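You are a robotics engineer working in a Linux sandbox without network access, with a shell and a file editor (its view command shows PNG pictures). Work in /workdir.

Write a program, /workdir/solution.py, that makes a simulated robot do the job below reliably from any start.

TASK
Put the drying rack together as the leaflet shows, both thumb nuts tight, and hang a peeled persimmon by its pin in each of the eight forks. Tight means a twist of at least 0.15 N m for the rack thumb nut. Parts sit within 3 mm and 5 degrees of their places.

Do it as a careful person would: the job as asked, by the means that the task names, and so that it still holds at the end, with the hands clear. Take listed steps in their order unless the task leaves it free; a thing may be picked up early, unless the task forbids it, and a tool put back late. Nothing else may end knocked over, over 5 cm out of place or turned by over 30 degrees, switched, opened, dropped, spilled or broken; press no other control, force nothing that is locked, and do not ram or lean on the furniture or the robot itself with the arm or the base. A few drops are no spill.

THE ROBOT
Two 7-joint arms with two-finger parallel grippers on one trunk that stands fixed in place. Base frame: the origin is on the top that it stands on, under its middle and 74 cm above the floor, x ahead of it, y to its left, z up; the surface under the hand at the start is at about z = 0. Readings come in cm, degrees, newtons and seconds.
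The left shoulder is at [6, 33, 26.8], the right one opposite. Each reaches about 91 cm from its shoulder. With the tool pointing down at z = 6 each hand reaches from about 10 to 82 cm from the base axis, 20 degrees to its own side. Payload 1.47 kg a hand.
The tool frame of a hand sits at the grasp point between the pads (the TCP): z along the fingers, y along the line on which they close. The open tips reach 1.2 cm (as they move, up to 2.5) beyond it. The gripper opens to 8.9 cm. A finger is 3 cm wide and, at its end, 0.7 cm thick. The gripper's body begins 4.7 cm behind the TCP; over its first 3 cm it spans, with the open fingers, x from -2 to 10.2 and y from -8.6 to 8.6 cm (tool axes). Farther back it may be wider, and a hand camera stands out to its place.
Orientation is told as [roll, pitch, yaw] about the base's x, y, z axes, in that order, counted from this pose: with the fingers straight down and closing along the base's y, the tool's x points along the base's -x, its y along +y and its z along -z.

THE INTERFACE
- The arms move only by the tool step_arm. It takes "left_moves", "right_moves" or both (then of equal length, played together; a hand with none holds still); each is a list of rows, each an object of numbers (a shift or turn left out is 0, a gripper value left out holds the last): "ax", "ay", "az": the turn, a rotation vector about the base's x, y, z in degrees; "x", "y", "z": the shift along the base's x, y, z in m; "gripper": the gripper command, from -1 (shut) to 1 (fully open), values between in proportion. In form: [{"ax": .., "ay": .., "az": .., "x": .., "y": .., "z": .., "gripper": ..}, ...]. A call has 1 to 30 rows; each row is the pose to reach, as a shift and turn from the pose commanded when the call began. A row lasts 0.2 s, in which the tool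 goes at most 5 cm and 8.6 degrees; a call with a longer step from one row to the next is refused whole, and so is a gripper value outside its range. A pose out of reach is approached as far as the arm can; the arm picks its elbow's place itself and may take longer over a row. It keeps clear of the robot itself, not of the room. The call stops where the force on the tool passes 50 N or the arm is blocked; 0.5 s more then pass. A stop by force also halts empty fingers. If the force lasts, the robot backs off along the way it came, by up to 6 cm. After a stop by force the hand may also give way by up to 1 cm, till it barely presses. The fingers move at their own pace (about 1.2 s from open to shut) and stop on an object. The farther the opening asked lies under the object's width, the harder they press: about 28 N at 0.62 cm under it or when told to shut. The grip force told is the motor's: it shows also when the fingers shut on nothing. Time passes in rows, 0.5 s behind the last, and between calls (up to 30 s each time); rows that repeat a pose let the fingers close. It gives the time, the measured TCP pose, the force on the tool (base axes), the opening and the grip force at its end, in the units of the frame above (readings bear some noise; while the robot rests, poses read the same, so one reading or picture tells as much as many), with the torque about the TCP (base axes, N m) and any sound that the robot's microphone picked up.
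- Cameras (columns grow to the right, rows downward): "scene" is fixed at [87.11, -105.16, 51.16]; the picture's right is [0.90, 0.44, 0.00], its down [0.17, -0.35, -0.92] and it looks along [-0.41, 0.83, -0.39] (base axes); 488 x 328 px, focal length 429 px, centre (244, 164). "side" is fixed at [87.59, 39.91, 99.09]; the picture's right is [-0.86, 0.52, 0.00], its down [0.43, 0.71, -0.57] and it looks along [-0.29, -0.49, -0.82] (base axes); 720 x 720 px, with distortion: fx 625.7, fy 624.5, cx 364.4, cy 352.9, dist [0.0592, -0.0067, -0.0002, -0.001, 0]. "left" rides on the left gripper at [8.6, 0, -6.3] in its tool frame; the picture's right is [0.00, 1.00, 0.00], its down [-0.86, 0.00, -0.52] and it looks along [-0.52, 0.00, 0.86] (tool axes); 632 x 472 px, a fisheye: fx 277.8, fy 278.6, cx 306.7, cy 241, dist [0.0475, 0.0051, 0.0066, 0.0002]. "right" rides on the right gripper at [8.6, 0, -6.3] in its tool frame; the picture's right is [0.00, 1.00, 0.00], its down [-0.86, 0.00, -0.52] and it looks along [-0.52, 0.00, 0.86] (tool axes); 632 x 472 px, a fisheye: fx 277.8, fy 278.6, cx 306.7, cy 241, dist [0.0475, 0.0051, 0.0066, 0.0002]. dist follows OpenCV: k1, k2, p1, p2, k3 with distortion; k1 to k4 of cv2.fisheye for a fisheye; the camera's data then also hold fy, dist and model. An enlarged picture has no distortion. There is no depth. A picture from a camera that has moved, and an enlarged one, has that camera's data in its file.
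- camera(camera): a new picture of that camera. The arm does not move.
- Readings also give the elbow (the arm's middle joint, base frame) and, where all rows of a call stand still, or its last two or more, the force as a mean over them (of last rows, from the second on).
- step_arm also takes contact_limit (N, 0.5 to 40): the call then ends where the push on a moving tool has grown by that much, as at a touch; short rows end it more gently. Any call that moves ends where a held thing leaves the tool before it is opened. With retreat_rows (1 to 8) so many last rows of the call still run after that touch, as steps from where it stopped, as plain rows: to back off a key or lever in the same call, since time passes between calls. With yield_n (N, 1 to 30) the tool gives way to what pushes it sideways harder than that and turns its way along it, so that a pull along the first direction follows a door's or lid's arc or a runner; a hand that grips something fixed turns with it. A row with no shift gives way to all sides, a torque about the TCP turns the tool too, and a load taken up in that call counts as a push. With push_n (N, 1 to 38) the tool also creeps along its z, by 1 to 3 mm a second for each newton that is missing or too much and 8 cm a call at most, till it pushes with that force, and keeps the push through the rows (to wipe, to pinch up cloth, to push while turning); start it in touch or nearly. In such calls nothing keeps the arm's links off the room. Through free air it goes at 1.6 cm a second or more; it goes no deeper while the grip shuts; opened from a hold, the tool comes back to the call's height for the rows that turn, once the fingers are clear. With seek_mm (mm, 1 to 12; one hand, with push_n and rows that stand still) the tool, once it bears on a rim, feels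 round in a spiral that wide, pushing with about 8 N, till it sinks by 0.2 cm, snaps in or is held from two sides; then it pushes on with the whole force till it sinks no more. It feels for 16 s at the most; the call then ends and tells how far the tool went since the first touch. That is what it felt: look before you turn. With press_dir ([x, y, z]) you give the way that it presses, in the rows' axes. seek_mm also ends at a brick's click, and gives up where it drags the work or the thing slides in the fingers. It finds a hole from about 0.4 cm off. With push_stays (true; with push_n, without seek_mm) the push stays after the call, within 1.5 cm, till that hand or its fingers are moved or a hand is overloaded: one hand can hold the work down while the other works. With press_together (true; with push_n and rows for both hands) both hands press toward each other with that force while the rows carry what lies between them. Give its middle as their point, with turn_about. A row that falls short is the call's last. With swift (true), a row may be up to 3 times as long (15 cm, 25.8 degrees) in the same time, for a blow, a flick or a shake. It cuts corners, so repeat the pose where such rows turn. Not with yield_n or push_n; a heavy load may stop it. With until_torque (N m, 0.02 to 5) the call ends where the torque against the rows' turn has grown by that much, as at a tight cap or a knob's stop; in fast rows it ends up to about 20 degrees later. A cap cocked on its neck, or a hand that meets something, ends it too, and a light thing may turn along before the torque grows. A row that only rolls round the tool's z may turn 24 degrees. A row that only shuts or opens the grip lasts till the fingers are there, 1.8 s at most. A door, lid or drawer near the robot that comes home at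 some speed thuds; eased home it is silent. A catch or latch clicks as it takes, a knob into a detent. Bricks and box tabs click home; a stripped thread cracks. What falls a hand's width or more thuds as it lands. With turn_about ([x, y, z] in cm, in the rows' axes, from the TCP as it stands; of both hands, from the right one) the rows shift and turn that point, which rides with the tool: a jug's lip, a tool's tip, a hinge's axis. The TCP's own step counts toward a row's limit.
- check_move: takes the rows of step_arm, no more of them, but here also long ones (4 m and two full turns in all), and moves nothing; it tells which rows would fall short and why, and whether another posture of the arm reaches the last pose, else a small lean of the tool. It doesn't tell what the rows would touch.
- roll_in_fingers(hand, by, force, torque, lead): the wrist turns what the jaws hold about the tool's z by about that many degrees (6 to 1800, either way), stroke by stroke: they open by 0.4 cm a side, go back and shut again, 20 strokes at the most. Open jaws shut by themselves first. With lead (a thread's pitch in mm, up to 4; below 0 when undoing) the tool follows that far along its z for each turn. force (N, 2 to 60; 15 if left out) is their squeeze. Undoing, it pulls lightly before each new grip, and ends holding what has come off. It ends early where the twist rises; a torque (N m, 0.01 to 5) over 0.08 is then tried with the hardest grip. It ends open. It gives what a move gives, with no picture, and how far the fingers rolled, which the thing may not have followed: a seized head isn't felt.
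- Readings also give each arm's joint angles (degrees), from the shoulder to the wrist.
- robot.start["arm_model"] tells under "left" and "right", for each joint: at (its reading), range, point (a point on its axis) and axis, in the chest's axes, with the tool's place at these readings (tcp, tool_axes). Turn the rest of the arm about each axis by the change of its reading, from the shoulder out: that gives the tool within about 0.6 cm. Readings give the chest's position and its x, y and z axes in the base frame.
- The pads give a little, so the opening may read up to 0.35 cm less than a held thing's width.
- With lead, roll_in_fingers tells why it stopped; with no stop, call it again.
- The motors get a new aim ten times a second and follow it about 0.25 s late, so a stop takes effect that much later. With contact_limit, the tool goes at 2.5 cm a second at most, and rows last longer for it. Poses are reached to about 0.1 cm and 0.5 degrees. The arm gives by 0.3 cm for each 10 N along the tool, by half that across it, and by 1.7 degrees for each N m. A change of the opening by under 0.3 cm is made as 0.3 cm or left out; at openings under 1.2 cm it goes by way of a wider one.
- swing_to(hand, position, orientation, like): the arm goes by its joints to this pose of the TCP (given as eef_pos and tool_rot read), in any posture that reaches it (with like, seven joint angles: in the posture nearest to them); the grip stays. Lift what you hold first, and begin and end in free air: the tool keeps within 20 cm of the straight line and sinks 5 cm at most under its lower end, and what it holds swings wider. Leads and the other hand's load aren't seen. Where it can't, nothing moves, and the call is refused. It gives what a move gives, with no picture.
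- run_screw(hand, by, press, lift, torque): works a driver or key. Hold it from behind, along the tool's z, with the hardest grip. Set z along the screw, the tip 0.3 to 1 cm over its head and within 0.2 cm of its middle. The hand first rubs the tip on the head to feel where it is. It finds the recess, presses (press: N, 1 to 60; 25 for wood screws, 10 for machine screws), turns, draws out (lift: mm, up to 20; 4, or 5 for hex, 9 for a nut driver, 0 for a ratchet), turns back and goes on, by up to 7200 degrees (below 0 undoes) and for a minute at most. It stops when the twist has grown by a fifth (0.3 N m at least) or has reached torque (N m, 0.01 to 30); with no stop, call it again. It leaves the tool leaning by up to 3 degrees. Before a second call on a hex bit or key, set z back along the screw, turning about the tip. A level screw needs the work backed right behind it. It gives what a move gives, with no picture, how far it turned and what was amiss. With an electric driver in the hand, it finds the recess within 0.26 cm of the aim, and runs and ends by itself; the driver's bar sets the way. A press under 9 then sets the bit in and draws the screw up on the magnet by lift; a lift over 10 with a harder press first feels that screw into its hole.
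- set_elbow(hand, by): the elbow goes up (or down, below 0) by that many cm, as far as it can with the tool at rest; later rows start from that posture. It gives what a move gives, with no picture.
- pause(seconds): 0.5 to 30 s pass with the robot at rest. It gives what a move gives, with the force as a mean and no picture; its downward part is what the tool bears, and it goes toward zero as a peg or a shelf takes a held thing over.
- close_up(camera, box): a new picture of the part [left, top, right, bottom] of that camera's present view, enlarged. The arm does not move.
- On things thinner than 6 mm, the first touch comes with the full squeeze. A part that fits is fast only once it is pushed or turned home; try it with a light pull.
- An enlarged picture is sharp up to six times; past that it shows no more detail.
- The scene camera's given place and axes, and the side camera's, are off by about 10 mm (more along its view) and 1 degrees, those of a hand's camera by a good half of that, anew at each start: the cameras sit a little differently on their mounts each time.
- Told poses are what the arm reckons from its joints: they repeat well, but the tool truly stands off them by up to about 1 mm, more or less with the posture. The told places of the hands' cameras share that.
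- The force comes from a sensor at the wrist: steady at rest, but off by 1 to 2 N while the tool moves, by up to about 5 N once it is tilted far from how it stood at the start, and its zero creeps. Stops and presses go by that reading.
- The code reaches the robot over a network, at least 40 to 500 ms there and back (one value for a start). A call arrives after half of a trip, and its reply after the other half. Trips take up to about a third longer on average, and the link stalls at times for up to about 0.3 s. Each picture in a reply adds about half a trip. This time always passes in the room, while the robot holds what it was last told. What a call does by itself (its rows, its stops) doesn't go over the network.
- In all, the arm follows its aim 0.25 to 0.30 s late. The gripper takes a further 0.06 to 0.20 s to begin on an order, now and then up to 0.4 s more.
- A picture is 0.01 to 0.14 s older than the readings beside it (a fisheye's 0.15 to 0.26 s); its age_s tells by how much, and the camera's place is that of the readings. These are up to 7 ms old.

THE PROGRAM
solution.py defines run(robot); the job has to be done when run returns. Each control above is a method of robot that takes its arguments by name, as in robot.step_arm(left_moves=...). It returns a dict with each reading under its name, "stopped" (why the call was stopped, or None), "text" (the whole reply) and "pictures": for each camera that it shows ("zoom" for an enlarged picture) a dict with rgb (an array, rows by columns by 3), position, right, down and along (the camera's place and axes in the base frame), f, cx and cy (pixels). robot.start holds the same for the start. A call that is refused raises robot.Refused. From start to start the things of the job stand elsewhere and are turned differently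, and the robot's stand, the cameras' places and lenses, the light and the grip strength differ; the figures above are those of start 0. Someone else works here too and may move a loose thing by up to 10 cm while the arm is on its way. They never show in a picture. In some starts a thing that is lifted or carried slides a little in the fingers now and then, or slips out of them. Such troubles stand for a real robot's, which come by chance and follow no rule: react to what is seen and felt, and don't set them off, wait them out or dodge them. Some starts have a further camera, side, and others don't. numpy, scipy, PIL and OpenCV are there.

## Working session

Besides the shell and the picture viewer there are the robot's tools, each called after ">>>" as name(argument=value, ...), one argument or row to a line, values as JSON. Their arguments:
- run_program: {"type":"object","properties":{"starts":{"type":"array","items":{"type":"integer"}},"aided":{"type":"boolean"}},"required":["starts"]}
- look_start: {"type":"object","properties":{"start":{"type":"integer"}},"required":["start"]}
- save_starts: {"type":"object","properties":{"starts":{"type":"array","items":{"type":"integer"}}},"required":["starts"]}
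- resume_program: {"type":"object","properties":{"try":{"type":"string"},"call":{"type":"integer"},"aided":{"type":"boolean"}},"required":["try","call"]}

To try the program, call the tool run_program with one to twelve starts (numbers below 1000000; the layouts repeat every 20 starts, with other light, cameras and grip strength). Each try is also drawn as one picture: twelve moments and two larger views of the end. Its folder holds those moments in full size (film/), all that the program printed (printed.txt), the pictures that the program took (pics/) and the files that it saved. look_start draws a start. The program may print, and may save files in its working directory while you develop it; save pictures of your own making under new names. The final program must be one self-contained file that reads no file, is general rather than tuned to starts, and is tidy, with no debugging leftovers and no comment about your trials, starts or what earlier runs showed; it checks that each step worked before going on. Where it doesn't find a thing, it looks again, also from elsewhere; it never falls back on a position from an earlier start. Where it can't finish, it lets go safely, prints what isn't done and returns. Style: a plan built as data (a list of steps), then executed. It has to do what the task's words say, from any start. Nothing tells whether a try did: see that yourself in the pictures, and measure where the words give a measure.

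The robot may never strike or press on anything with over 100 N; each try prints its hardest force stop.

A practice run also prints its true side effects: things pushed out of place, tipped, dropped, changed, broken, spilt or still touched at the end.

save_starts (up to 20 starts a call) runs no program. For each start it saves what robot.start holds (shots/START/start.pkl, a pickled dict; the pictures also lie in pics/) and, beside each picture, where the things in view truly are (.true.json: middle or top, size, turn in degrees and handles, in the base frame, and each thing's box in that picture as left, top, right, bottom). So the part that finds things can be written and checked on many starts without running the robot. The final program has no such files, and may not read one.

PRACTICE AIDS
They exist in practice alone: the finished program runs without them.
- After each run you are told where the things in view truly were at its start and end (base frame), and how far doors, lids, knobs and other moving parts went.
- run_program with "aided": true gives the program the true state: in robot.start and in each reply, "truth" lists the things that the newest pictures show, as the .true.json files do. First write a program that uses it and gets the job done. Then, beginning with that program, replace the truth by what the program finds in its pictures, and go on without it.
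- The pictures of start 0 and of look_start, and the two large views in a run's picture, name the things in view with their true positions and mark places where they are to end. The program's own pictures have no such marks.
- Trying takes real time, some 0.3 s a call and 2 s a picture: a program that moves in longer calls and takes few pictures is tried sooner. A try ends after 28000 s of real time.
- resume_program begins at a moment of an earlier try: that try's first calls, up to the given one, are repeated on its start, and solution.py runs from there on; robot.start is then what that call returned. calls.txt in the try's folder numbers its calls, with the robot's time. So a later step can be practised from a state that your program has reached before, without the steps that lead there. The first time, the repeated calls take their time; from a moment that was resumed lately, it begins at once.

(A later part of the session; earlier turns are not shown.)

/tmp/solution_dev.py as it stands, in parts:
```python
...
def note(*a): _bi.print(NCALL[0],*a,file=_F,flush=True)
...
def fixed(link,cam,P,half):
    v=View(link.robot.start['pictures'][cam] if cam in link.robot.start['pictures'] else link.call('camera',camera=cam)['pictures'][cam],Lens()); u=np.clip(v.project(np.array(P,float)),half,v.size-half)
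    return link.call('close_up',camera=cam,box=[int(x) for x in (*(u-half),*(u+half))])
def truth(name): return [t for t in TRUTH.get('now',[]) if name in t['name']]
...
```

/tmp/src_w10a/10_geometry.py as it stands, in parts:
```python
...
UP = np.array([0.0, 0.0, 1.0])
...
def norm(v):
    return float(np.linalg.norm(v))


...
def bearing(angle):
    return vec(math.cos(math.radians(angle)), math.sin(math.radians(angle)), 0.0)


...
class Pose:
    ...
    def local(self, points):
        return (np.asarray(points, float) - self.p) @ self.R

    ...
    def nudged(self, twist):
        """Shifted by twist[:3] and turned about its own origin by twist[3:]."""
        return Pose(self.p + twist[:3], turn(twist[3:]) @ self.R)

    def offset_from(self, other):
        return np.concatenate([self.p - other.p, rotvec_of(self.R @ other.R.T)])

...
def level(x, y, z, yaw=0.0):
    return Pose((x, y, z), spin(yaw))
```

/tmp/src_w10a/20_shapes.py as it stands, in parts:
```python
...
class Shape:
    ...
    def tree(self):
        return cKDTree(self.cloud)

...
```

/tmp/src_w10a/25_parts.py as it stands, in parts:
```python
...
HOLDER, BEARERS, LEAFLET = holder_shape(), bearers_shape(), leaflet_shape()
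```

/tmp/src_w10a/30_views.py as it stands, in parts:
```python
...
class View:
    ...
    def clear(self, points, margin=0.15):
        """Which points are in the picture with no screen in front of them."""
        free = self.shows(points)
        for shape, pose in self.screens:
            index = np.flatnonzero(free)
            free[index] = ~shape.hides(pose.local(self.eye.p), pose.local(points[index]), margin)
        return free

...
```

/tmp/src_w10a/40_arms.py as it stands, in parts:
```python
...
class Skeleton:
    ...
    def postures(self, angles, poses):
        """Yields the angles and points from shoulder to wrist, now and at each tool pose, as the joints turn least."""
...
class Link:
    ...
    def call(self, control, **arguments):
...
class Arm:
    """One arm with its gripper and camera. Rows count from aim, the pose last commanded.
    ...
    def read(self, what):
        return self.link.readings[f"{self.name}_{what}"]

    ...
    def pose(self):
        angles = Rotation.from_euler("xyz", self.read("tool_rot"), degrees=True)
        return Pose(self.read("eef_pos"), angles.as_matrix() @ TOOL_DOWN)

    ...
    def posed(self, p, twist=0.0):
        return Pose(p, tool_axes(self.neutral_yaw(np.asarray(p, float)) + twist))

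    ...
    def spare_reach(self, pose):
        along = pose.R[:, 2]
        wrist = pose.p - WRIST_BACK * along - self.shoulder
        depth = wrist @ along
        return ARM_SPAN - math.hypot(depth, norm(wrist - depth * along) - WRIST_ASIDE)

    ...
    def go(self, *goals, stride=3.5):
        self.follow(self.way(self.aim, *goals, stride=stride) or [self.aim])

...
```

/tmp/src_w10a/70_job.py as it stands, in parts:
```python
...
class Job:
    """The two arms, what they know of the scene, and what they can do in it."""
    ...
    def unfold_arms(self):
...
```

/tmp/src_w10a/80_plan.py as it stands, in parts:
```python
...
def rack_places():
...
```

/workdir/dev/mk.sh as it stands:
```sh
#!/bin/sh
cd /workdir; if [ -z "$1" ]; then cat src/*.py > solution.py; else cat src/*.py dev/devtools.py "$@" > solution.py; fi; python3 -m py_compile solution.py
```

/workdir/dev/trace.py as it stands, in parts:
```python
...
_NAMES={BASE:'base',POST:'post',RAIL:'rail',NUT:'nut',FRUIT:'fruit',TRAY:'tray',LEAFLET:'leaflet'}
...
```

View /workdir/runs/044_start2009/film.png

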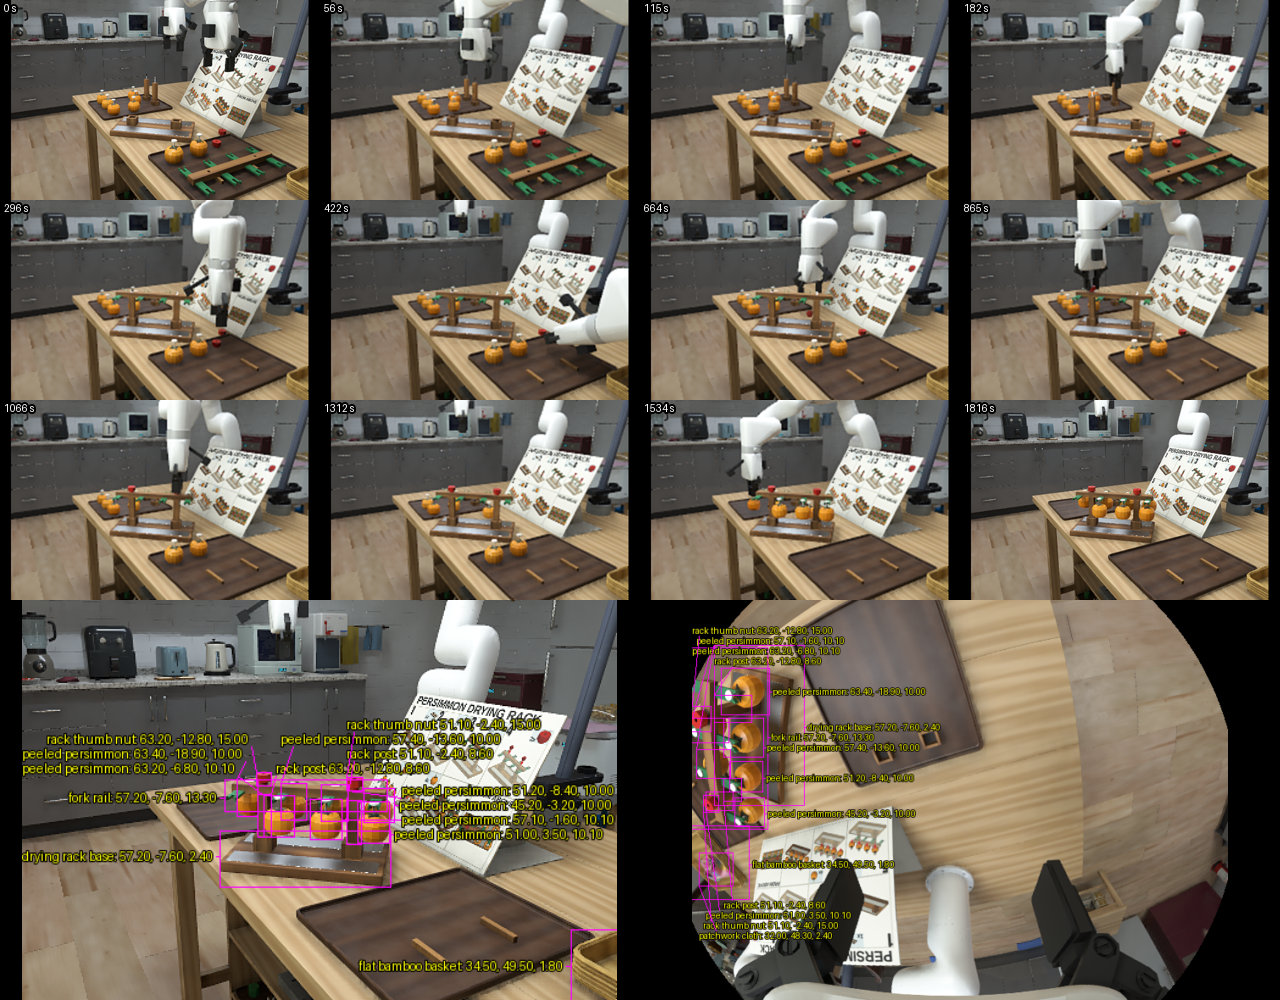

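```bash
cd /workdir; ls runs/044_start2009 runs/044_start2009/film; head -c 1500 runs/044_start2009/calls.txt; wc runs/044_start2009/calls.txt; cat runs/044_start2009/printed.txt | head -5
```

```text
runs/044_start2009:
calls.txt
film
film.png
pics
printed.txt
solution.py

runs/044_start2009/film:
00_0s.png
01_56s.png
02_115s.png
03_182s.png
04_296s.png
05_422s.png
06_664s.png
07_865s.png
08_1066s.png
09_1312s.png
10_1534s.png
11_1816s.png
1 1.6 s step_arm
2 3.5 s step_arm
3 5.3 s step_arm
4 8.0 s step_arm
5 12.1 s swing_to
6 13.5 s pause
7 14.6 s step_arm
8 19.1 s swing_to
9 20.5 s pause
10 21.6 s step_arm
11 24.1 s step_arm
12 24.5 s camera
13 27.8 s step_arm
14 28.2 s camera
15 31.6 s step_arm
16 31.9 s camera
17 36.4 s step_arm
18 39.0 s step_arm
19 39.4 s camera
20 42.7 s step_arm
21 43.1 s camera
22 46.5 s step_arm
23 46.8 s camera
24 50.7 s step_arm
25 51.1 s close_up
26 55.8 s step_arm
27 56.1 s close_up
28 59.7 s step_arm
29 60.0 s close_up
30 65.0 s step_arm
31 65.4 s close_up
32 68.9 s step_arm
33 69.3 s close_up
34 75.2 s step_arm
35 78.5 s step_arm
36 82.0 s step_arm
37 82.4 s close_up
38 87.1 s step_arm
39 87.5 s close_up
40 91.1 s step_arm
41 91.5 s close_up
42 96.4 s step_arm
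43 96.7 s close_up
44 100.3 s step_arm
45 100.6 s close_up
46 114.5 s step_arm
47 120.0 s step_arm
48 121.9 s step_arm
49 122.3 s close_up
50 124.7 s step_arm
51 127.0 s step_arm
52 127.4 s close_up
53 128.9 s step_arm
54 133.2 s step_arm
55 134.9 s step_arm
56 136.7 s step_arm
57 141.4 s step_arm
58 141.8 s close_up
59 142.4 s close_up
60 143.9 s step_arm
61 148.5 s step_arm
62 150.0 s step_arm
63 152.6 s step_arm
64 156.6 s step_arm
65 158.5 s step_arm
66 161.0 s step_arm
67 163.0 s step_arm
68 165.8 s step_arm
69 166.2 s close_up
70 167.6 s step_arm
71 171.0 s step_arm
72 171.4 s close_up
73 173.6 s step_arm
74 175.7 s step_arm
75 176.1 s close_up
76 177.6 s step_arm
77 182.0 s step_arm
78 183.7 s step_arm
79 185.4 s ste  851  3404 18223 runs/044_start2009/calls.txt
the thumb nut at the first stud: the right hand was stopped: stopped in row 10 (right hand): the held thing left the tool; the commanded pose is now the measured one
the thumb nut at the first stud: the left arm would touch something
the persimmon at fork 1: the right arm would touch something
the persimmon at fork 1: the right arm would touch something
the persimmon at fork 1: the right arm would touch something
```

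```bash
cd /workdir; cat >> dev/trace.py <<'E'
_stp3=Arm.step
def _stp4(a,twists,*x,**k):
    try: return _stp3(a,twists,*x,**k)
    except Trouble as t:
        if 'would touch' in str(t):
            poses=[a.aim.nudged(np.asarray(w,float)) for w in twists]
            A,L=map(np.array,zip(*a.skeleton.postures(a.read('joint angles'),poses)))
            for S,P in a.obstacles():
                D=S.tree.query(P.local(L))[0]
                if D.min()<9: i,j=np.unravel_index(D.argmin(),D.shape); note('   TOUCH',_NAMES.get(S),'now',round(D[0].min(),2),'min',round(D.min(),2),'row',i,'of',len(poses),'link',j%5,j//5,L[i,j],'q',np.round(A[i]),'tool',poses[max(0,i-1)].p)
            note('   floor',L[...,2].min(1).min())
        raise
Arm.step=_stp4
E
dev/mk.sh dev/trace.py; sed -n 1,200p runs/044_start2009/calls.txt >/dev/null; grep -n "" runs/044_start2009/calls.txt | awk '$4!="step_arm" && $4!="close_up"' | awk '{printf "%s(%s)%s ", $1,$2,$4}' | sed 's/[0-9]*://g' | cut -c1-4000
```

```text
5(12.1)swing_to 6(13.5)pause 8(19.1)swing_to 9(20.5)pause 12(24.5)camera 14(28.2)camera 16(31.9)camera 19(39.4)camera 21(43.1)camera 23(46.8)camera 136(316.0)check_move 140(326.3)camera 142(330.0)camera 144(333.7)camera 147(341.1)camera 149(344.9)camera 151(348.6)camera 162(390.1)check_move 163(391.5)check_move 164(391.9)check_move 165(392.2)check_move 166(392.6)check_move 175(411.7)check_move 176(412.2)check_move 177(412.8)check_move 195(467.6)check_move 196(469.1)check_move 200(485.2)set_elbow 204(490.2)set_elbow 205(490.6)check_move 210(507.4)camera 212(511.3)camera 214(515.0)camera 218(525.8)camera 220(529.8)camera 222(533.5)camera 234(582.0)check_move 235(582.4)check_move 236(582.7)check_move 237(583.1)check_move 238(583.5)check_move 239(583.9)check_move 240(584.3)check_move 241(584.6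)check_move 242(585.0)check_move 243(585.4)check_move 244(585.8)check_move 245(586.1)check_move 246(586.5)check_move 247(587.0)check_move 248(587.3)check_move 249(588.1)check_move 257(603.9)check_move 276(659.5)check_move 277(661.3)check_move 278(661.6)check_move 279(662.0)check_move 280(663.7)check_move 281(664.1)check_move 282(664.5)check_move 283(664.9)check_move 284(666.7)check_move 285(667.1)check_move 286(667.5)check_move 287(669.2)check_move 288(669.6)check_move 289(670.0)check_move 290(671.6)check_move 299(696.7)check_move 531(1172.3)set_elbow 532(1173.5)set_elbow 533(1173.9)camera 534(1175.3)set_elbow 535(1176.5)set_elbow 536(1178.1)check_move 537(1178.7)check_move 538(1179.1)check_move 539(1179.5)check_move 540(1179.9)check_move 541(1180.3)check_move 542(1180.7)check_move 543(1181.2)check_move 544(1181.7)check_move 545(1182.0)check_move 546(1182.5)check_move 547(1182.9)check_move 555(1201.3)camera 557(1205.2)camera 559(1208.9)camera 563(1219.7)camera 565(1223.6)camera 566(1225.1)set_elbow 568(1228.0)set_elbow 571(1231.7)camera 573(1240.7)set_elbow 586(1271.3)set_elbow 587(1272.5)set_elbow 588(1272.9)camera 589(1274.3)set_elbow 590(1275.5)set_elbow 591(1277.2)check_move 601(1299.9)camera 603(1303.6)camera 605(1306.8)camera 608(1316.2)camera 610(1319.9)camera 612(1323.0)camera 626(1362.4)set_elbow 627(1363.6)set_elbow 628(1364.0)check_move 630(1367.3)camera 631(1368.7)set_elbow 633(1371.8)set_elbow 634(1373.1)set_elbow 635(1373.4)check_move 636(1374.7)set_elbow 637(1375.1)check_move 638(1376.3)set_elbow 639(1376.7)check_move 640(1377.9)set_elbow 641(1378.3)check_move 642(1379.5)set_elbow 643(1379.9)check_move 644(1381.1)set_elbow 645(1381.5)check_move 646(1382.7)set_elbow 647(1383.1)check_move 648(1384.4)set_elbow 649(1384.8)check_move 650(1386.0)set_elbow 811(1736.2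)set_elbow 812(1737.5)set_elbow 813(1737.8)check_move 815(1740.9)camera 816(1742.4)set_elbow 818(1745.7)set_elbow 819(1746.9)set_elbow 820(1747.3)check_move 821(1748.7)set_elbow 822(1749.0)check_move 823(1750.3)set_elbow 848(1806.3)check_move 
```

>>> run_program(
  starts=[2009],
  aided=true,
)

```text
start 2009: the program ran to its end; ended at 1227 s after 589 calls; force stops 0; side effects: gam fruit3 on the floor; picture: runs/045_start2009/film.png
truly, at the start (base frame, cm): drying rack base middle [57.2, -7.6, 2.4], turned -41.0 degrees; rack post middle [42.8, -42.3, 7.1], turned 89.0 degrees; rack post middle [43.0, -33.3, 7.1], turned 89.0 degrees; fork rail middle [52.5, 27.0, 2.3], turned -180.0 degrees; peeled persimmon middle [63.7, -46.5, 3.8], turned 89.0 degrees; peeled persimmon middle [63.9, -38.3, 3.8], turned 126.0 degrees; peeled persimmon middle [64.1, -30.1, 3.8], turned 163.0 degrees; peeled persimmon middle [48.2, -46.2, 3.8], turned 85.0 degrees; peeled persimmon middle [50.4, -38.4, 3.8], turned -10.0 degrees; peeled persimmon middle [55.1, -29.9, 3.8], turned -86.0 degrees; peeled persimmon middle [63.0, 15.0, 3.8], turned -48.0 degrees; peeled persimmon middle [54.5, 15.0, 3.8], turned -11.0 degrees; rack thumb nut middle [46.5, 13.7, 1.5], turned 20.0 degrees; rack thumb nut middle [38.1, 7.0, 1.0], turned -25.0 degrees; fork rail tray middle [52.5, 22.0, 0.8], turned 90.0 degrees; drying rack leaflet middle [23.6, -7.9, 13.3], turned 87.0 degrees
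truly, at the end (base frame, cm): drying rack base middle [57.1, -7.5, 2.4], turned -41.0 degrees; rack post middle [63.1, -12.8, 8.6], turned 136.0 degrees; rack post middle [51.0, -2.3, 8.6], turned 136.0 degrees; fork rail middle [57.1, -7.6, 13.3], turned 139.0 degrees; peeled persimmon middle [63.2, -6.8, 10.1], turned 149.0 degrees; peeled persimmon middle [57.1, -13.6, 10.0], turned 164.0 degrees; peeled persimmon middle [63.2, -18.9, 10.0], turned -139.0 degrees; peeled persimmon middle [98.3, -3.2, -71.9], turned 95.0 degrees; peeled persimmon middle [45.0, -3.2, 10.0], turned 40.0 degrees; peeled persimmon middle [51.1, -8.4, 10.0], turned -35.0 degrees; peeled persimmon middle [57.1, -1.6, 10.1], turned -151.0 degrees; peeled persimmon middle [51.0, 3.6, 10.1], turned -130.0 degrees; rack thumb nut middle [63.1, -12.8, 15.0], turned -48.0 degrees; rack thumb nut middle [51.0, -2.3, 15.0], turned -102.0 degrees; patchwork cloth middle [32.0, 48.3, 2.4], its own corners [[31.7, 49.5, 0.6], [35.0, 59.9, 0.6], [29.1, 44.7, 3.1], [35.2, 43.0, 1.4]], 15% lying open; flat bamboo basket middle [34.5, 49.5, 1.8], turned 90.0 degrees
```

```bash
cd /workdir; awk '$1>=290' runs/045_start2009/log.txt | grep -v -E "step_arm\]|check_move\]|set_elbow\]" | cut -c1-210 | awk 'NR>8' | head -90; echo ...; tail -32 runs/045_start2009/log.txt | grep -v -E "locate|CONFIRMED" | cut -c1-200
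```

```text
355 ELBOW right 8.5->8.5 [68.33 -3.21 17.02] [ 17.  48.  16.  59. -13.  71. -22.]
355 TROUBLE the right arm would touch something
355    TOUCH leaflet now 8.52 min 7.17 row 3 of 3 link 0 4 [ 14.55 -30.72  32.74] q [ 15.  56.  14.  44. -12.  77. -25.] tool [72.74 -7.7  17.01]
355    floor 26.8
355 PRINT the persimmon at fork 1: the right arm would touch something
359 ELBOW right 8.6->8.6 [68.17 -3.26 21.  ] [ 18.  47.  16.  54. -12.  77. -22.]
360 NEAR right 7.6 [72.65 -7.63 18.96] [ 15.  54.  14.  45. -12.  77. -25.]
361 ELBOW right 7.6->7.6 [72.67 -7.61 19.  ] [ 15.  54.  14.  45. -12.  78. -25.]
362 ELBOW right 7.6->7.6 [72.67 -7.61 19.  ] [ 15.  54.  14.  45. -12.  78. -25.]
362 TROUBLE the right arm would touch something
362    TOUCH leaflet now 7.55 min 7.17 row 2 of 2 link 0 4 [ 14.55 -30.71  32.75] q [ 15.  56.  14.  44. -12.  77. -25.] tool [72.74 -7.7  17.01]
362    floor 26.8
362 PRINT the persimmon at fork 1: the right arm would touch something
364 ELBOW right 7.6->7.6 [72.67 -7.61 19.  ] [ 15.  54.  14.  45. -12.  78. -25.]
364 TROUBLE the right arm would touch something
364    TOUCH leaflet now 7.55 min 6.01 row 9 of 9 link 0 4 [ 14.95 -30.07  31.8 ] q [ 18.  62.  13.  23. -12.  91. -27.] tool [72.7  -7.72 23.  ]
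364    floor 26.8
364 PRINT the persimmon at fork 1: the right arm would touch something
366 ELBOW right 7.6->7.6 [72.67 -7.61 19.  ] [ 15.  54.  14.  45. -12.  78. -25.]
366 TROUBLE the right arm would touch something
366    TOUCH leaflet now 7.55 min 6.01 row 9 of 9 link 0 4 [ 14.95 -30.07  31.8 ] q [ 18.  62.  13.  23. -12.  91. -27.] tool [72.7  -7.72 23.  ]
366    floor 26.8
366 PRINT the persimmon at fork 1: the right arm would touch something
368 ELBOW right 7.6->7.6 [72.67 -7.61 19.  ] [ 15.  54.  14.  45. -12.  78. -25.]
368 TROUBLE the right arm would touch something
368    TOUCH leaflet now 7.55 min 6.01 row 9 of 9 link 0 4 [ 14.95 -30.07  31.8 ] q [ 18.  62.  13.  23. -12.  91. -27.] tool [72.7  -7.72 23.  ]
368    floor 26.8
368 PRINT the persimmon at fork 1: the right arm would touch something
370 ELBOW right 7.6->7.6 [72.67 -7.61 19.  ] [ 15.  54.  14.  45. -12.  78. -25.]
370 TROUBLE the right arm would touch something
370    TOUCH leaflet now 7.55 min 6.01 row 9 of 9 link 0 4 [ 14.95 -30.07  31.8 ] q [ 18.  62.  13.  23. -12.  91. -27.] tool [72.7  -7.72 23.  ]
370    floor 26.8
370 PRINT the persimmon at fork 1: the right arm would touch something
372 ELBOW right 7.6->7.6 [72.67 -7.61 19.  ] [ 15.  54.  14.  45. -12.  78. -25.]
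372 TROUBLE the right arm would touch something
372    TOUCH leaflet now 7.55 min 6.01 row 9 of 9 link 0 4 [ 14.95 -30.07  31.8 ] q [ 18.  62.  13.  23. -12.  91. -27.] tool [72.7  -7.72 23.  ]
372    floor 26.8
372 PRINT the persimmon at fork 1: the right arm would touch something
374 ELBOW right 7.6->7.6 [72.67 -7.61 19.  ] [ 15.  54.  14.  45. -12.  78. -25.]
374 TROUBLE the right arm would touch something
374    TOUCH leaflet now 7.55 min 6.01 row 9 of 9 link 0 4 [ 14.95 -30.07  31.8 ] q [ 18.  62.  13.  23. -12.  91. -27.] tool [72.7  -7.72 23.  ]
374    floor 26.8
374 PRINT the persimmon at fork 1: the right arm would touch something
376 ELBOW right 7.6->7.6 [72.67 -7.61 19.  ] [ 15.  54.  14.  45. -12.  78. -25.]
376 TROUBLE the right arm would touch something
376    TOUCH leaflet now 7.55 min 6.01 row 9 of 9 link 0 4 [ 14.95 -30.07  31.8 ] q [ 18.  62.  13.  23. -12.  91. -27.] tool [72.7  -7.72 23.  ]
376    floor 26.8
376 PRINT the persimmon at fork 1: the right arm would touch something
378 ELBOW right 7.6->7.6 [72.67 -7.61 19.  ] [ 15.  54.  14.  45. -12.  78. -25.]
378 TROUBLE the right arm would touch something
378    TOUCH leaflet now 7.55 min 6.01 row 9 of 9 link 0 4 [ 14.95 -30.07  31.8 ] q [ 18.  62.  13.  23. -12.  91. -27.] tool [72.7  -7.72 23.  ]
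378    floor 26.8
378 PRINT the persimmon at fork 1: the right arm would touch something
380 ELBOW right 7.6->7.6 [72.67 -7.61 19.  ] [ 15.  54.  14.  45. -12.  78. -25.]
380 TROUBLE the right arm would touch something
380    TOUCH leaflet now 7.55 min 6.01 row 9 of 9 link 0 4 [ 14.95 -30.07  31.8 ] q [ 18.  62.  13.  23. -12.  91. -27.] tool [72.7  -7.72 23.  ]
380    floor 26.8
380 PRINT the persimmon at fork 1: the right arm would touch something
382 ELBOW right 7.6->7.6 [72.67 -7.61 19.  ] [ 15.  54.  14.  45. -12.  78. -25.]
382 TROUBLE the right arm would touch something
382    TOUCH leaflet now 7.55 min 6.01 row 9 of 9 link 0 4 [ 14.95 -30.07  31.8 ] q [ 18.  62.  13.  23. -12.  91. -27.] tool [72.7  -7.72 23.  ]
382    floor 26.8
382 PRINT the persimmon at fork 1: the right arm would touch something
384 ELBOW right 7.6->7.6 [72.67 -7.61 19.  ] [ 15.  54.  14.  45. -12.  78. -25.]
384 TROUBLE the right arm would touch something
384    TOUCH leaflet now 7.55 min 6.01 row 9 of 9 link 0 4 [ 14.95 -30.07  31.8 ] q [ 18.  62.  13.  23. -12.  91. -27.] tool [72.7  -7.72 23.  ]
384    floor 26.8
384 PRINT the persimmon at fork 1: the right arm would touch something
386 ELBOW right 7.6->7.6 [72.68 -7.61 19.  ] [ 15.  54.  14.  45. -12.  78. -25.]
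386 TROUBLE the right arm would touch something
386    TOUCH leaflet now 7.55 min 6.01 row 9 of 9 link 0 4 [ 14.95 -30.07  31.8 ] q [ 18.  62.  13.  23. -12.  91. -27.] tool [72.7  -7.72 23.  ]
386    floor 26.8
386 PRINT the persimmon at fork 1: the right arm would touch something
388 in hand persimmon change [-0.05 -0.04  0.03 -0.14 -0.49 -0.01] o 1.47 g 6.1
389 locate rail [57.07 -7.58 12.61] y-40.6 t0.3 sup 0.72 moved [-0.17 -0.06  0.07]
392 leave r [63.18, -6.72, 15.72] [-0.2, 0.3, -130.3] F [-0.7, 0.6, -0.3] T [-0.05, -0.11, 0.01] o 1.47 g 6.7 q [13, 36, 16, 80, -10, 65, -20]
392    held at [0.03 0.14 0.46]
397 MOVED peeled persimmon [63.2 -6.8 10. ] yaw 149.0 tilt 0 5.8
397 locate fruit [63.15 -6.64  6.88] y45.3 t0.3 sup 0.73 moved [ 0.08  0.1  -0.01]
397 CONFIRMED fork 2 [0.06 0.04 0.08] t0.2 time 813.4
401 locate fruit [63.   15.08  0.62] y2.1 t0.1 sup 0.73 moved [ 0.01 -0.   -0.04]
401 inspected l persimmon [63.  15.1  2.8] t0 sup [0.73] true [63.0, 15.0, 3.8] t0
404 settled persimmon [62.96 15.09  0.52] y2.5 t0.0 sup [0.73, 0.76]
408 took persimmon open 3.6 l [62.91, 15.06, 10.97] [-0.1, -0.1, 152.6] F [0.4, 0.1, -1.5] T [-0.01, 0.06, 0.0] o 1.47 g 5.9 q [17, 31, 0, 94, 0, 55, -10]
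410 in hand persimmon change [ 0.   -0.    0.03 -0.24  0.07 -0.02] o 1.47 g 6.9
411 locate rail [57.23 -7.52 12.55] y-40.5 t0.5 sup 0.69 moved [ 0.17  0.06 -0.06]
414 leave l [57.14, -1.39, 15.68] [-0.1, -0.1, 49.6] F [0.1, 0.6, -0.1] T [-0.01, 0.04, 0.01] o 1.47 g 5.9 q [20, 33, 19, 85, -12, 64, -90]
414    held at [ 0.06 -0.03  0.4 ]
420 MOVED peeled persimmon [57.1 -1.6 10. ] yaw -151.0 tilt 0 5.8
420 locate fruit [57.12 -1.53  6.82] y-98.1 t0.1 sup 0.71 moved [-0.04 -0.08  0.  ]
...
559 ELBOW right 7.5->7.5 [72.72 -7.63 19.  ] [ 17.  54.   8.  44.  -7.  78. -27.]
559 TROUBLE the right arm would touch something
559    TOUCH leaflet now 7.5 min 5.92 row 8 of 9 link 0 4 [ 14.92 -29.87  31.73] q [ 19.  62.   8.  22.  -7.  91. -28.] tool [72.72 -7.7  22.97]
559    floor 26.8
559 PRINT a last look at fork 1: the right arm would touch something
560    [check_move] every row is in reach
561    [set_elbow] right hand out of reach, approached as far as the arm can: row 1
561 ELBOW right 7.5->7.5 [72.72 -7.63 19.  ] [ 17.  54.   8.  44.  -7.  78. -27.]
561 TROUBLE the right arm would touch something
561    TOUCH leaflet now 7.5 min 5.92 row 8 of 9 link 0 4 [ 14.92 -29.87  31.73] q [ 19.  62.   8.  22.  -7.  91. -28.] tool [72.72 -7.7  22.97]
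561    floor 26.8
561 PRINT a last look at fork 1: the right arm would touch something
562    [step_arm] heard: thud, thud
562 NEAR right 7.5 [72.73 -7.63 19.  ] [ 17.  54.   8.  44.  -7.  78. -27.]
564 MOVED peeled persimmon [ 98.3  -3.2 -71.9] yaw 95.0 tilt 116 85.5
586    [check_move] every row is in reach
589 PRINT Not done: the persimmon at fork 1.
589 real 686 cpu 40
```

```bash
cd /workdir; cat dev/elbow.py; for r in 036 037 038; do ls -d runs/${r}_*; done; head -c 2500 runs/038*/log.txt 2>/dev/null | cut -c1-200; grep -n "leaflet_shape" -A16 src/25_parts.py | head -40
```

```text
def run(robot):
    job=Job(robot,rack_places()); job.unfold_arms(); a=job.arms[0]; L=level(24,-8,0,90); job.scene.leaflets.append(L)
    def gap(): return LEAFLET.tree.query(L.local(next(a.skeleton.links(a.read('joint angles'),[]))))[0].min().round(1)
    def st(t): show(a,t); note('   gap',gap(),'elbow',a.read('elbow'),'err',a.pose.offset_from(a.aim))
    _re=Arm.raise_elbow
    def re(s): st('before'); _re(s); st('raised')
    Arm.raise_elbow=re
    def tr(f,*x):
        try: f(*x)
        except Trouble as t: note('TROUBLE',t)
    st('start')
    tr(a.go,a.posed([48,18,24])); st('cross')
    g=a.skeleton.joints(np.array([3.3,65.1,63.2,109.9,10.5,-11.1,-76.9]))[2]; note('goal',g.p,yaw_and_lean(g.R),a.twist(g))
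    g=g.shifted(4*UP)
    for k in range(2):
        tr(a.go,a.posed([48,18,24],120)); st('twist')
        tr(a.go,a.posed([48,18,24],-20)); st('twist')
        tr(a.go,a.posed([48,18,24],140)); st('twist')
        note('could',a.could_go(g.shifted(12*UP),g))
        tr(a.go,g.shifted(12*UP),g); st('lean')
        tr(a.feel,-3*UP,3.0); st('feel')
        tr(a.go,g.shifted(14*UP)); st('up')
        for p in ([48,36,14],[52,30,6],[42,34,6]):
            h=Pose(p,g.R); note('could',p,a.could_go(h.shifted(12*UP),h)); tr(a.go,h.shifted(12*UP),h); st('far'); tr(a.go,h.shifted(14*UP))
    tr(a.go,a.posed([43,-46,35])); st('park')
    job.park(a); st('parked')
    dump()
runs/036_start108
runs/037_start15
runs/038_start15
10 start r [42.98, -46.03, 35.01] [-0.1, 0.1, 160.7] F [0.0, 0.3, -0.1] T [-0.04, 0.01, 0.0] o 8.88 g 0.2 q [-19, -17, -1, 114, 0, 83, 0]
10    gap 13.3 elbow [2.79, -31.99, 56.43] err [0.01 0.   0.   0.   0.   0.  ]
11 cross r [47.98, 18.05, 23.97] [0.1, -0.1, -129.5] F [0.1, 0.2, 0.1] T [-0.03, 0.0, 0.01] o 8.88 g 0.1 q [36, 45, 29, 53, -20, 86, 8]
11    gap 10.2 elbow [23.88, -16.81, 44.21] err [-0.02  0.05 -0.03 -0.14 -0.01 -0.03]
11 goal [41.73 26.71 10.16] (-90.04228389070074, array([60.14, -0.62,  0.  ])) 30.855515157649393
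12 twist r [48.03, 17.99, 23.94] [0.0, 0.0, -9.3] F [0.1, -0.1, -0.2] T [0.01, 0.01, 0.0] o 8.88 g 0.0 q [28, 50, 47, 53, -34, 88, -106]
12    gap 9.2 elbow [25.9, -17.99, 43.11] err [ 0.03 -0.01 -0.06 -0.   -0.    0.17]
13 twist r [48.03, 17.98, 24.01] [0.0, -0.2, -149.6] F [0.4, -0.2, 0.0] T [0.03, 0.07, 0.0] o 8.88 g 0.0 q [37, 45, 27, 54, -18, 85, 28]
13    gap 10.3 elbow [23.71, -16.7, 44.3] err [ 0.03 -0.02  0.01 -0.1   0.17 -0.13]
14 twist r [48.06, 18.01, 23.99] [0.3, 0.0, 10.6] F [-0.2, 0.0, -0.1] T [0.0, -0.03, 0.01] o 8.88 g 0.0 q [27, 50, 50, 53, -36, 89, -126]
14    gap 9.0 elbow [26.19, -18.21, 42.9] err [ 0.06  0.01 -0.01  0.29  0.05  0.07]
15    [check_move] every row is in reach
15 could True
17 before r [41.8, 26.78, 17.14] [0.6, 59.9, -89.7] F [0.9, 0.5, 0.3] T [-0.08, 0.05, 0.12] o 8.88 g 0.1 q [1, 55, 64, 111, -2, -6, -57]
17    gap 8.5 elbow [31.4, -27.8, 41.51] err [ 0.07  0.07 -0.02 -0.24  0.18  0.1 ]
18    [set_elbow] right hand out of reach, approached as far as the arm can: row 1
18 raised r [41.82, 26.75, 17.19] [0.7, 59.9, -89.6] F [1.1, 0.6, 0.0] T [-0.06, 0.08, 0.14] o 8.88 g 0.1 q [35, 32, 24, 101, 93, 21, -123]
18    gap 11.9 elbow [20.71, -20.08, 49.21] err [ 0.09  0.04  0.03 -0.24  0.13  0.11]
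19 lean r [41.78, 26.74, 14.16] [0.9, 60.1, -89.4] F [0.6, 0.4, 0.0] T [-0.05, 0.03, 0.08] o 8.88 g 0.0 q [35, 35, 24, 100, 98, 21, -130]
19    gap 11.4 elbow [21.92, -19.41, 47.99] err [ 0.05  0.03  0.   -0.04  0.03  0.14]
20 feel r [41.77, 26.73, 11.15] [0.9, 60.1, -89.5] F [0.9, 0.8, 0.4] T [-0.12, 0.05, 0.13] o 8.88 g 0.0 q [35, 39, 24, 99, 102, 22, -136]
20    gap 11.0 elbow [22.89, -18.6, 46.6] err [ 0.04  0.02 -0.01 -0.04  0.03  0.04]
21 up r [41.8, 26.72, 28.16] [0.9, 60.1, -89.5] F [0.8, 0.8, 0.0] T [-0.07, 0.05, 0.09] o 8.88 g 0.0 q [36, 21, 22, 102, 76, 24, -100]
21    gap 12.8 elbow [16.9, -22.6, 52.51] err [ 0.07  0.01  0.   -0.04  0.03  0.04]
22    [check_move] every row is in reach
22 could 
92:def leaflet_shape():
93-    shape = Shape(1.0, 1.0)
94-    sheet = [vec(x, leaflet_front(z), z) for x, z in ((-21, 0.6), (21, 0.6), (21, 26.5), (-21, 26.5))]
95-    shape.block(sheet + [vec(x, y, 0.0) for x in (-21, 21) for y in (-9.6, 9.65)])
96-    face = unit(np.cross(sheet[1] - sheet[0], sheet[2] - sheet[1]))
97-    for a, b in zip(sheet[-1:] + sheet[:2], sheet[:3]):
98-        shape.edge(a, b, face, face)
99-    return shape.done()
100-
101-
102-BASE, POST, RAIL, NUT, FRUIT = base_shape(), post_shape(), rail_shape(), nut_shape(), fruit_shape()
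103-TRAY, TRAY_OUTLINE = tray_shape(0.8), tray_shape(0.5)
104:HOLDER, BEARERS, LEAFLET = holder_shape(), bearers_shape(), leaflet_shape()
105-
106-
```

```bash
cd /workdir; cat > dev/gap.py <<'E'
def run(robot):
    job=Job(robot,rack_places()); job.unfold_arms()
    def leaf():
        job.link.call('camera',camera='scene'); t=truth('leaflet')
        if not t:
            job.link.call('camera',camera='right'); t=truth('leaflet')
        return t[0] if t else None
    t=leaf(); note(t); c=t['centre']; L=level(c[0],c[1],0,t['yaw'])
    a=job.arms[0] if c[1]<-3 else job.arms[1]
    def gap():
        P=next(a.skeleton.postures(a.read('joint angles'),[]))[1]; D=LEAFLET.tree.query(L.local(P))[0]; j=D.argmin(); return round(D.min(),2),j%5,j//5,P[j]
    for reach,z in ((2.0,20.0),(0.6,20.0)):
        done=False
        for h in np.arange(-10,50,2.0):
            d=bearing(-a.side*h); r=80.0
            while a.spare_reach(a.posed(a.shoulder*[1,1,0]+r*d+z*UP))<reach: r-=0.2
            try: a.go(a.posed(a.shoulder*[1,1,0]+r*d+z*UP))
            except Trouble as e: note('T',e); done=True
            g=gap()
            if g[0]<8.5:
                t=leaf(); note(h,g,np.round(a.read('joint angles')),'err',a.pose.offset_from(a.aim)[:3],'leaf',t and (t['centre'],t['yaw'],t.get('tilt')))
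                if t and norm(np.array(t['centre'])-c)>0.15: done=True; c=t['centre']; L=level(c[0],c[1],0,t['yaw'])
            if done: break
        a.go(a.posed(a.shoulder*[1,1,0]+45*bearing(-a.side*h)+z*UP*1.5)); a.go(a.posed([43,46*a.side,35]))
E
dev/mk.sh dev/gap.py; grep -n "def bearing" -A3 src/10_geometry.py
```

```text
41:def bearing(angle):
42-    return vec(math.cos(math.radians(angle)), math.sin(math.radians(angle)), 0.0)
43-
44-
```

>>> run_program(
  starts=[2009,2000],
  aided=true,
)

```text
start 2009: the program crashed; ended at 23 s after 12 calls; force stops 0; side effects: none; picture: runs/046_start2009/film.png
truly, at the start (base frame, cm): drying rack base middle [57.2, -7.6, 2.4], turned -41.0 degrees; rack post middle [42.8, -42.3, 7.1], turned 89.0 degrees; rack post middle [43.0, -33.3, 7.1], turned 89.0 degrees; fork rail middle [52.5, 27.0, 2.3], turned -180.0 degrees; peeled persimmon middle [63.7, -46.5, 3.8], turned 89.0 degrees; peeled persimmon middle [63.9, -38.3, 3.8], turned 126.0 degrees; peeled persimmon middle [64.1, -30.1, 3.8], turned 163.0 degrees; peeled persimmon middle [48.2, -46.2, 3.8], turned 85.0 degrees; peeled persimmon middle [50.4, -38.4, 3.8], turned -10.0 degrees; peeled persimmon middle [55.1, -29.9, 3.8], turned -86.0 degrees; peeled persimmon middle [63.0, 15.0, 3.8], turned -48.0 degrees; peeled persimmon middle [54.5, 15.0, 3.8], turned -11.0 degrees; rack thumb nut middle [46.5, 13.7, 1.5], turned 20.0 degrees; rack thumb nut middle [38.1, 7.0, 1.0], turned -25.0 degrees; fork rail tray middle [52.5, 22.0, 0.8], turned 90.0 degrees; drying rack leaflet middle [23.6, -7.9, 13.3], turned 87.0 degrees
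truly, at the end (base frame, cm): drying rack base middle [57.2, -7.6, 2.4], turned -41.0 degrees; rack post middle [42.8, -42.3, 7.1], turned 89.0 degrees; rack post middle [43.0, -33.3, 7.1], turned 89.0 degrees; fork rail middle [52.5, 27.0, 2.3], turned -180.0 degrees; peeled persimmon middle [63.7, -46.5, 3.8], turned 89.0 degrees; peeled persimmon middle [63.9, -38.3, 3.8], turned 126.0 degrees; peeled persimmon middle [64.1, -30.1, 3.8], turned 163.0 degrees; peeled persimmon middle [48.2, -46.2, 3.8], turned 85.0 degrees; peeled persimmon middle [50.4, -38.4, 3.8], turned -10.0 degrees; peeled persimmon middle [55.1, -29.9, 3.8], turned -86.0 degrees; peeled persimmon middle [63.0, 15.0, 3.8], turned -48.0 degrees; peeled persimmon middle [54.5, 15.0, 3.8], turned -11.0 degrees; rack thumb nut middle [46.5, 13.7, 1.5], turned 20.0 degrees; rack thumb nut middle [38.1, 7.0, 1.0], turned -25.0 degrees; patchwork cloth middle [32.0, 48.3, 2.4], its own corners [[31.7, 49.5, 0.6], [35.0, 59.9, 0.6], [29.1, 44.7, 3.1], [35.2, 43.0, 1.4]], 15% lying open; flat bamboo basket middle [34.5, 49.5, 1.8], turned 90.0 degrees
Traceback (most recent call last):
  File "solution.py", line 2437, in run
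    t=leaf(); note(t); c=t['centre']; L=level(c[0],c[1],0,t['yaw'])
                         ~^^^^^^^^^^
TypeError: 'NoneType' object is not subscriptable

start 2000: the program crashed; ended at 19 s after 12 calls; force stops 0; side effects: none; picture: runs/046_start2000/film.png
truly, at the start (base frame, cm): drying rack base middle [49.8, -7.7, 2.4], turned 82.0 degrees; rack post middle [41.5, -42.5, 7.1], turned 90.0 degrees; rack post middle [41.5, -33.5, 7.1], turned 90.0 degrees; fork rail middle [58.3, 27.8, 2.3], turned -5.0 degrees; peeled persimmon middle [62.5, -46.2, 3.8], turned 90.0 degrees; peeled persimmon middle [62.5, -38.0, 3.8], turned 127.0 degrees; peeled persimmon middle [62.5, -29.8, 3.8], turned 164.0 degrees; peeled persimmon middle [53.5, -46.2, 3.8], turned -159.0 degrees; peeled persimmon middle [53.5, -38.0, 3.8], turned -122.0 degrees; peeled persimmon middle [53.5, -29.8, 3.8], turned -85.0 degrees; peeled persimmon middle [63.8, 16.4, 3.8], turned -89.0 degrees; peeled persimmon middle [54.9, 15.0, 3.8], turned -10.0 degrees; rack thumb nut middle [47.3, 17.4, 1.5], turned 8.0 degrees; rack thumb nut middle [42.1, 11.0, 1.5], turned -29.0 degrees; drying rack leaflet middle [23.7, 2.9, 13.3], turned 89.0 degrees; fork rail tray middle [52.8, 22.0, 0.8], turned 91.0 degrees
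truly, at the end (base frame, cm): drying rack base middle [49.8, -7.7, 2.4], turned 82.0 degrees; rack post middle [41.5, -42.5, 7.1], turned 90.0 degrees; rack post middle [41.5, -33.5, 7.1], turned 90.0 degrees; fork rail middle [58.3, 27.8, 2.3], turned -5.0 degrees; peeled persimmon middle [62.5, -46.2, 3.8], turned 90.0 degrees; peeled persimmon middle [62.5, -38.0, 3.8], turned 127.0 degrees; peeled persimmon middle [62.5, -29.8, 3.8], turned 164.0 degrees; peeled persimmon middle [53.5, -46.2, 3.8], turned -159.0 degrees; peeled persimmon middle [53.5, -38.0, 3.8], turned -122.0 degrees; peeled persimmon middle [53.5, -29.8, 3.8], turned -85.0 degrees; peeled persimmon middle [63.8, 16.4, 3.8], turned -89.0 degrees; peeled persimmon middle [54.9, 15.0, 3.8], turned -10.0 degrees; rack thumb nut middle [47.3, 17.4, 1.5], turned 8.0 degrees; rack thumb nut middle [42.1, 11.0, 1.5], turned -29.0 degrees; patchwork cloth middle [32.0, 48.3, 2.4], its own corners [[31.7, 49.5, 0.6], [35.0, 59.9, 0.6], [29.1, 44.7, 3.1], [35.2, 43.0, 1.4]], 15% lying open; flat bamboo basket middle [34.5, 49.5, 1.8], turned 90.0 degrees
Traceback (most recent call last):
  File "solution.py", line 2437, in run
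    t=leaf(); note(t); c=t['centre']; L=level(c[0],c[1],0,t['yaw'])
                         ~^^^^^^^^^^
TypeError: 'NoneType' object is not subscriptable
```

```bash
cd /workdir; python3 - <<'E'
s=open('dev/gap.py').read()
s=s.replace("""        job.link.call('camera',camera='scene'); t=truth('leaflet')
        if not t:
            job.link.call('camera',camera='right'); t=truth('leaflet')
""","""        TRUTH.clear(); fixed(job.link,'scene',[22,-3,16],45); t=truth('leaflet')
""")
s=s.replace("t=leaf(); note(t); c=t['centre'];","t=leaf(); note(t,[x['name'] for x in TRUTH.get('now',[])]); t=t or [x for x in robot.start['truth'] if 'leaflet' in x['name']][0]; c=t['centre'];")
open('dev/gap.py','w').write(s)
E
dev/mk.sh dev/gap.py
```

```text
(no output)
```

>>> run_program(
  starts=[2009,2000],
  aided=true,
)

```text
start 2009: the program ran to its end; ended at 138 s after 108 calls; force stops 0; side effects: none; picture: runs/047_start2009/film.png
truly, at the start (base frame, cm): drying rack base middle [57.2, -7.6, 2.4], turned -41.0 degrees; rack post middle [42.8, -42.3, 7.1], turned 89.0 degrees; rack post middle [43.0, -33.3, 7.1], turned 89.0 degrees; fork rail middle [52.5, 27.0, 2.3], turned -180.0 degrees; peeled persimmon middle [63.7, -46.5, 3.8], turned 89.0 degrees; peeled persimmon middle [63.9, -38.3, 3.8], turned 126.0 degrees; peeled persimmon middle [64.1, -30.1, 3.8], turned 163.0 degrees; peeled persimmon middle [48.2, -46.2, 3.8], turned 85.0 degrees; peeled persimmon middle [50.4, -38.4, 3.8], turned -10.0 degrees; peeled persimmon middle [55.1, -29.9, 3.8], turned -86.0 degrees; peeled persimmon middle [63.0, 15.0, 3.8], turned -48.0 degrees; peeled persimmon middle [54.5, 15.0, 3.8], turned -11.0 degrees; rack thumb nut middle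 [46.5, 13.7, 1.5], turned 20.0 degrees; rack thumb nut middle [38.1, 7.0, 1.0], turned -25.0 degrees; fork rail tray middle [52.5, 22.0, 0.8], turned 90.0 degrees; drying rack leaflet middle [23.6, -7.9, 13.3], turned 87.0 degrees
truly, at the end (base frame, cm): drying rack base middle [57.2, -7.6, 2.4], turned -41.0 degrees; rack post middle [42.8, -42.3, 7.1], turned 89.0 degrees; rack post middle [43.0, -33.3, 7.1], turned 89.0 degrees; fork rail middle [52.5, 27.0, 2.3], turned -180.0 degrees; peeled persimmon middle [63.7, -46.5, 3.8], turned 89.0 degrees; peeled persimmon middle [63.9, -38.3, 3.8], turned 126.0 degrees; peeled persimmon middle [64.1, -30.1, 3.8], turned 163.0 degrees; peeled persimmon middle [48.2, -46.2, 3.8], turned 85.0 degrees; peeled persimmon middle [50.4, -38.4, 3.8], turned -10.0 degrees; peeled persimmon middle [55.1, -29.9, 3.8], turned -86.0 degrees; peeled persimmon middle [63.0, 15.0, 3.8], turned -48.0 degrees; peeled persimmon middle [54.5, 15.0, 3.8], turned -11.0 degrees; rack thumb nut middle [46.5, 13.7, 1.5], turned 20.0 degrees; rack thumb nut middle [38.1, 7.0, 1.0], turned -25.0 degrees; patchwork cloth middle [32.0, 48.3, 2.4], its own corners [[31.7, 49.5, 0.6], [35.0, 59.9, 0.6], [29.1, 44.7, 3.1], [35.2, 43.0, 1.4]], 15% lying open; flat bamboo basket middle [34.5, 49.5, 1.8], turned 90.0 degrees

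start 2000: the program ran to its end; ended at 99 s after 75 calls; force stops 0; side effects: none; picture: runs/047_start2000/film.png
truly, at the start (base frame, cm): drying rack base middle [49.8, -7.7, 2.4], turned 82.0 degrees; rack post middle [41.5, -42.5, 7.1], turned 90.0 degrees; rack post middle [41.5, -33.5, 7.1], turned 90.0 degrees; fork rail middle [58.3, 27.8, 2.3], turned -5.0 degrees; peeled persimmon middle [62.5, -46.2, 3.8], turned 90.0 degrees; peeled persimmon middle [62.5, -38.0, 3.8], turned 127.0 degrees; peeled persimmon middle [62.5, -29.8, 3.8], turned 164.0 degrees; peeled persimmon middle [53.5, -46.2, 3.8], turned -159.0 degrees; peeled persimmon middle [53.5, -38.0, 3.8], turned -122.0 degrees; peeled persimmon middle [53.5, -29.8, 3.8], turned -85.0 degrees; peeled persimmon middle [63.8, 16.4, 3.8], turned -89.0 degrees; peeled persimmon middle [54.9, 15.0, 3.8], turned -10.0 degrees; rack thumb nut middle [47.3, 17.4, 1.5], turned 8.0 degrees; rack thumb nut middle [42.1, 11.0, 1.5], turned -29.0 degrees; drying rack leaflet middle [23.7, 2.9, 13.3], turned 89.0 degrees; fork rail tray middle [52.8, 22.0, 0.8], turned 91.0 degrees
truly, at the end (base frame, cm): drying rack base middle [49.8, -7.7, 2.4], turned 82.0 degrees; rack post middle [41.5, -42.5, 7.1], turned 90.0 degrees; rack post middle [41.5, -33.5, 7.1], turned 90.0 degrees; fork rail middle [58.3, 27.8, 2.3], turned -5.0 degrees; peeled persimmon middle [62.5, -46.2, 3.8], turned 90.0 degrees; peeled persimmon middle [62.5, -38.0, 3.8], turned 127.0 degrees; peeled persimmon middle [62.5, -29.8, 3.8], turned 164.0 degrees; peeled persimmon middle [53.5, -46.2, 3.8], turned -159.0 degrees; peeled persimmon middle [53.5, -38.0, 3.8], turned -122.0 degrees; peeled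 persimmon middle [53.5, -29.8, 3.8], turned -85.0 degrees; peeled persimmon middle [63.8, 16.4, 3.8], turned -89.0 degrees; peeled persimmon middle [54.9, 15.0, 3.8], turned -10.0 degrees; rack thumb nut middle [47.3, 17.4, 1.5], turned 8.0 degrees; rack thumb nut middle [42.1, 11.0, 1.5], turned -29.0 degrees; patchwork cloth middle [32.0, 48.3, 2.4], its own corners [[31.7, 49.5, 0.6], [35.0, 59.9, 0.6], [29.1, 44.7, 3.1], [35.2, 43.0, 1.4]], 15% lying open; flat bamboo basket middle [34.5, 49.5, 1.8], turned 90.0 degrees
```

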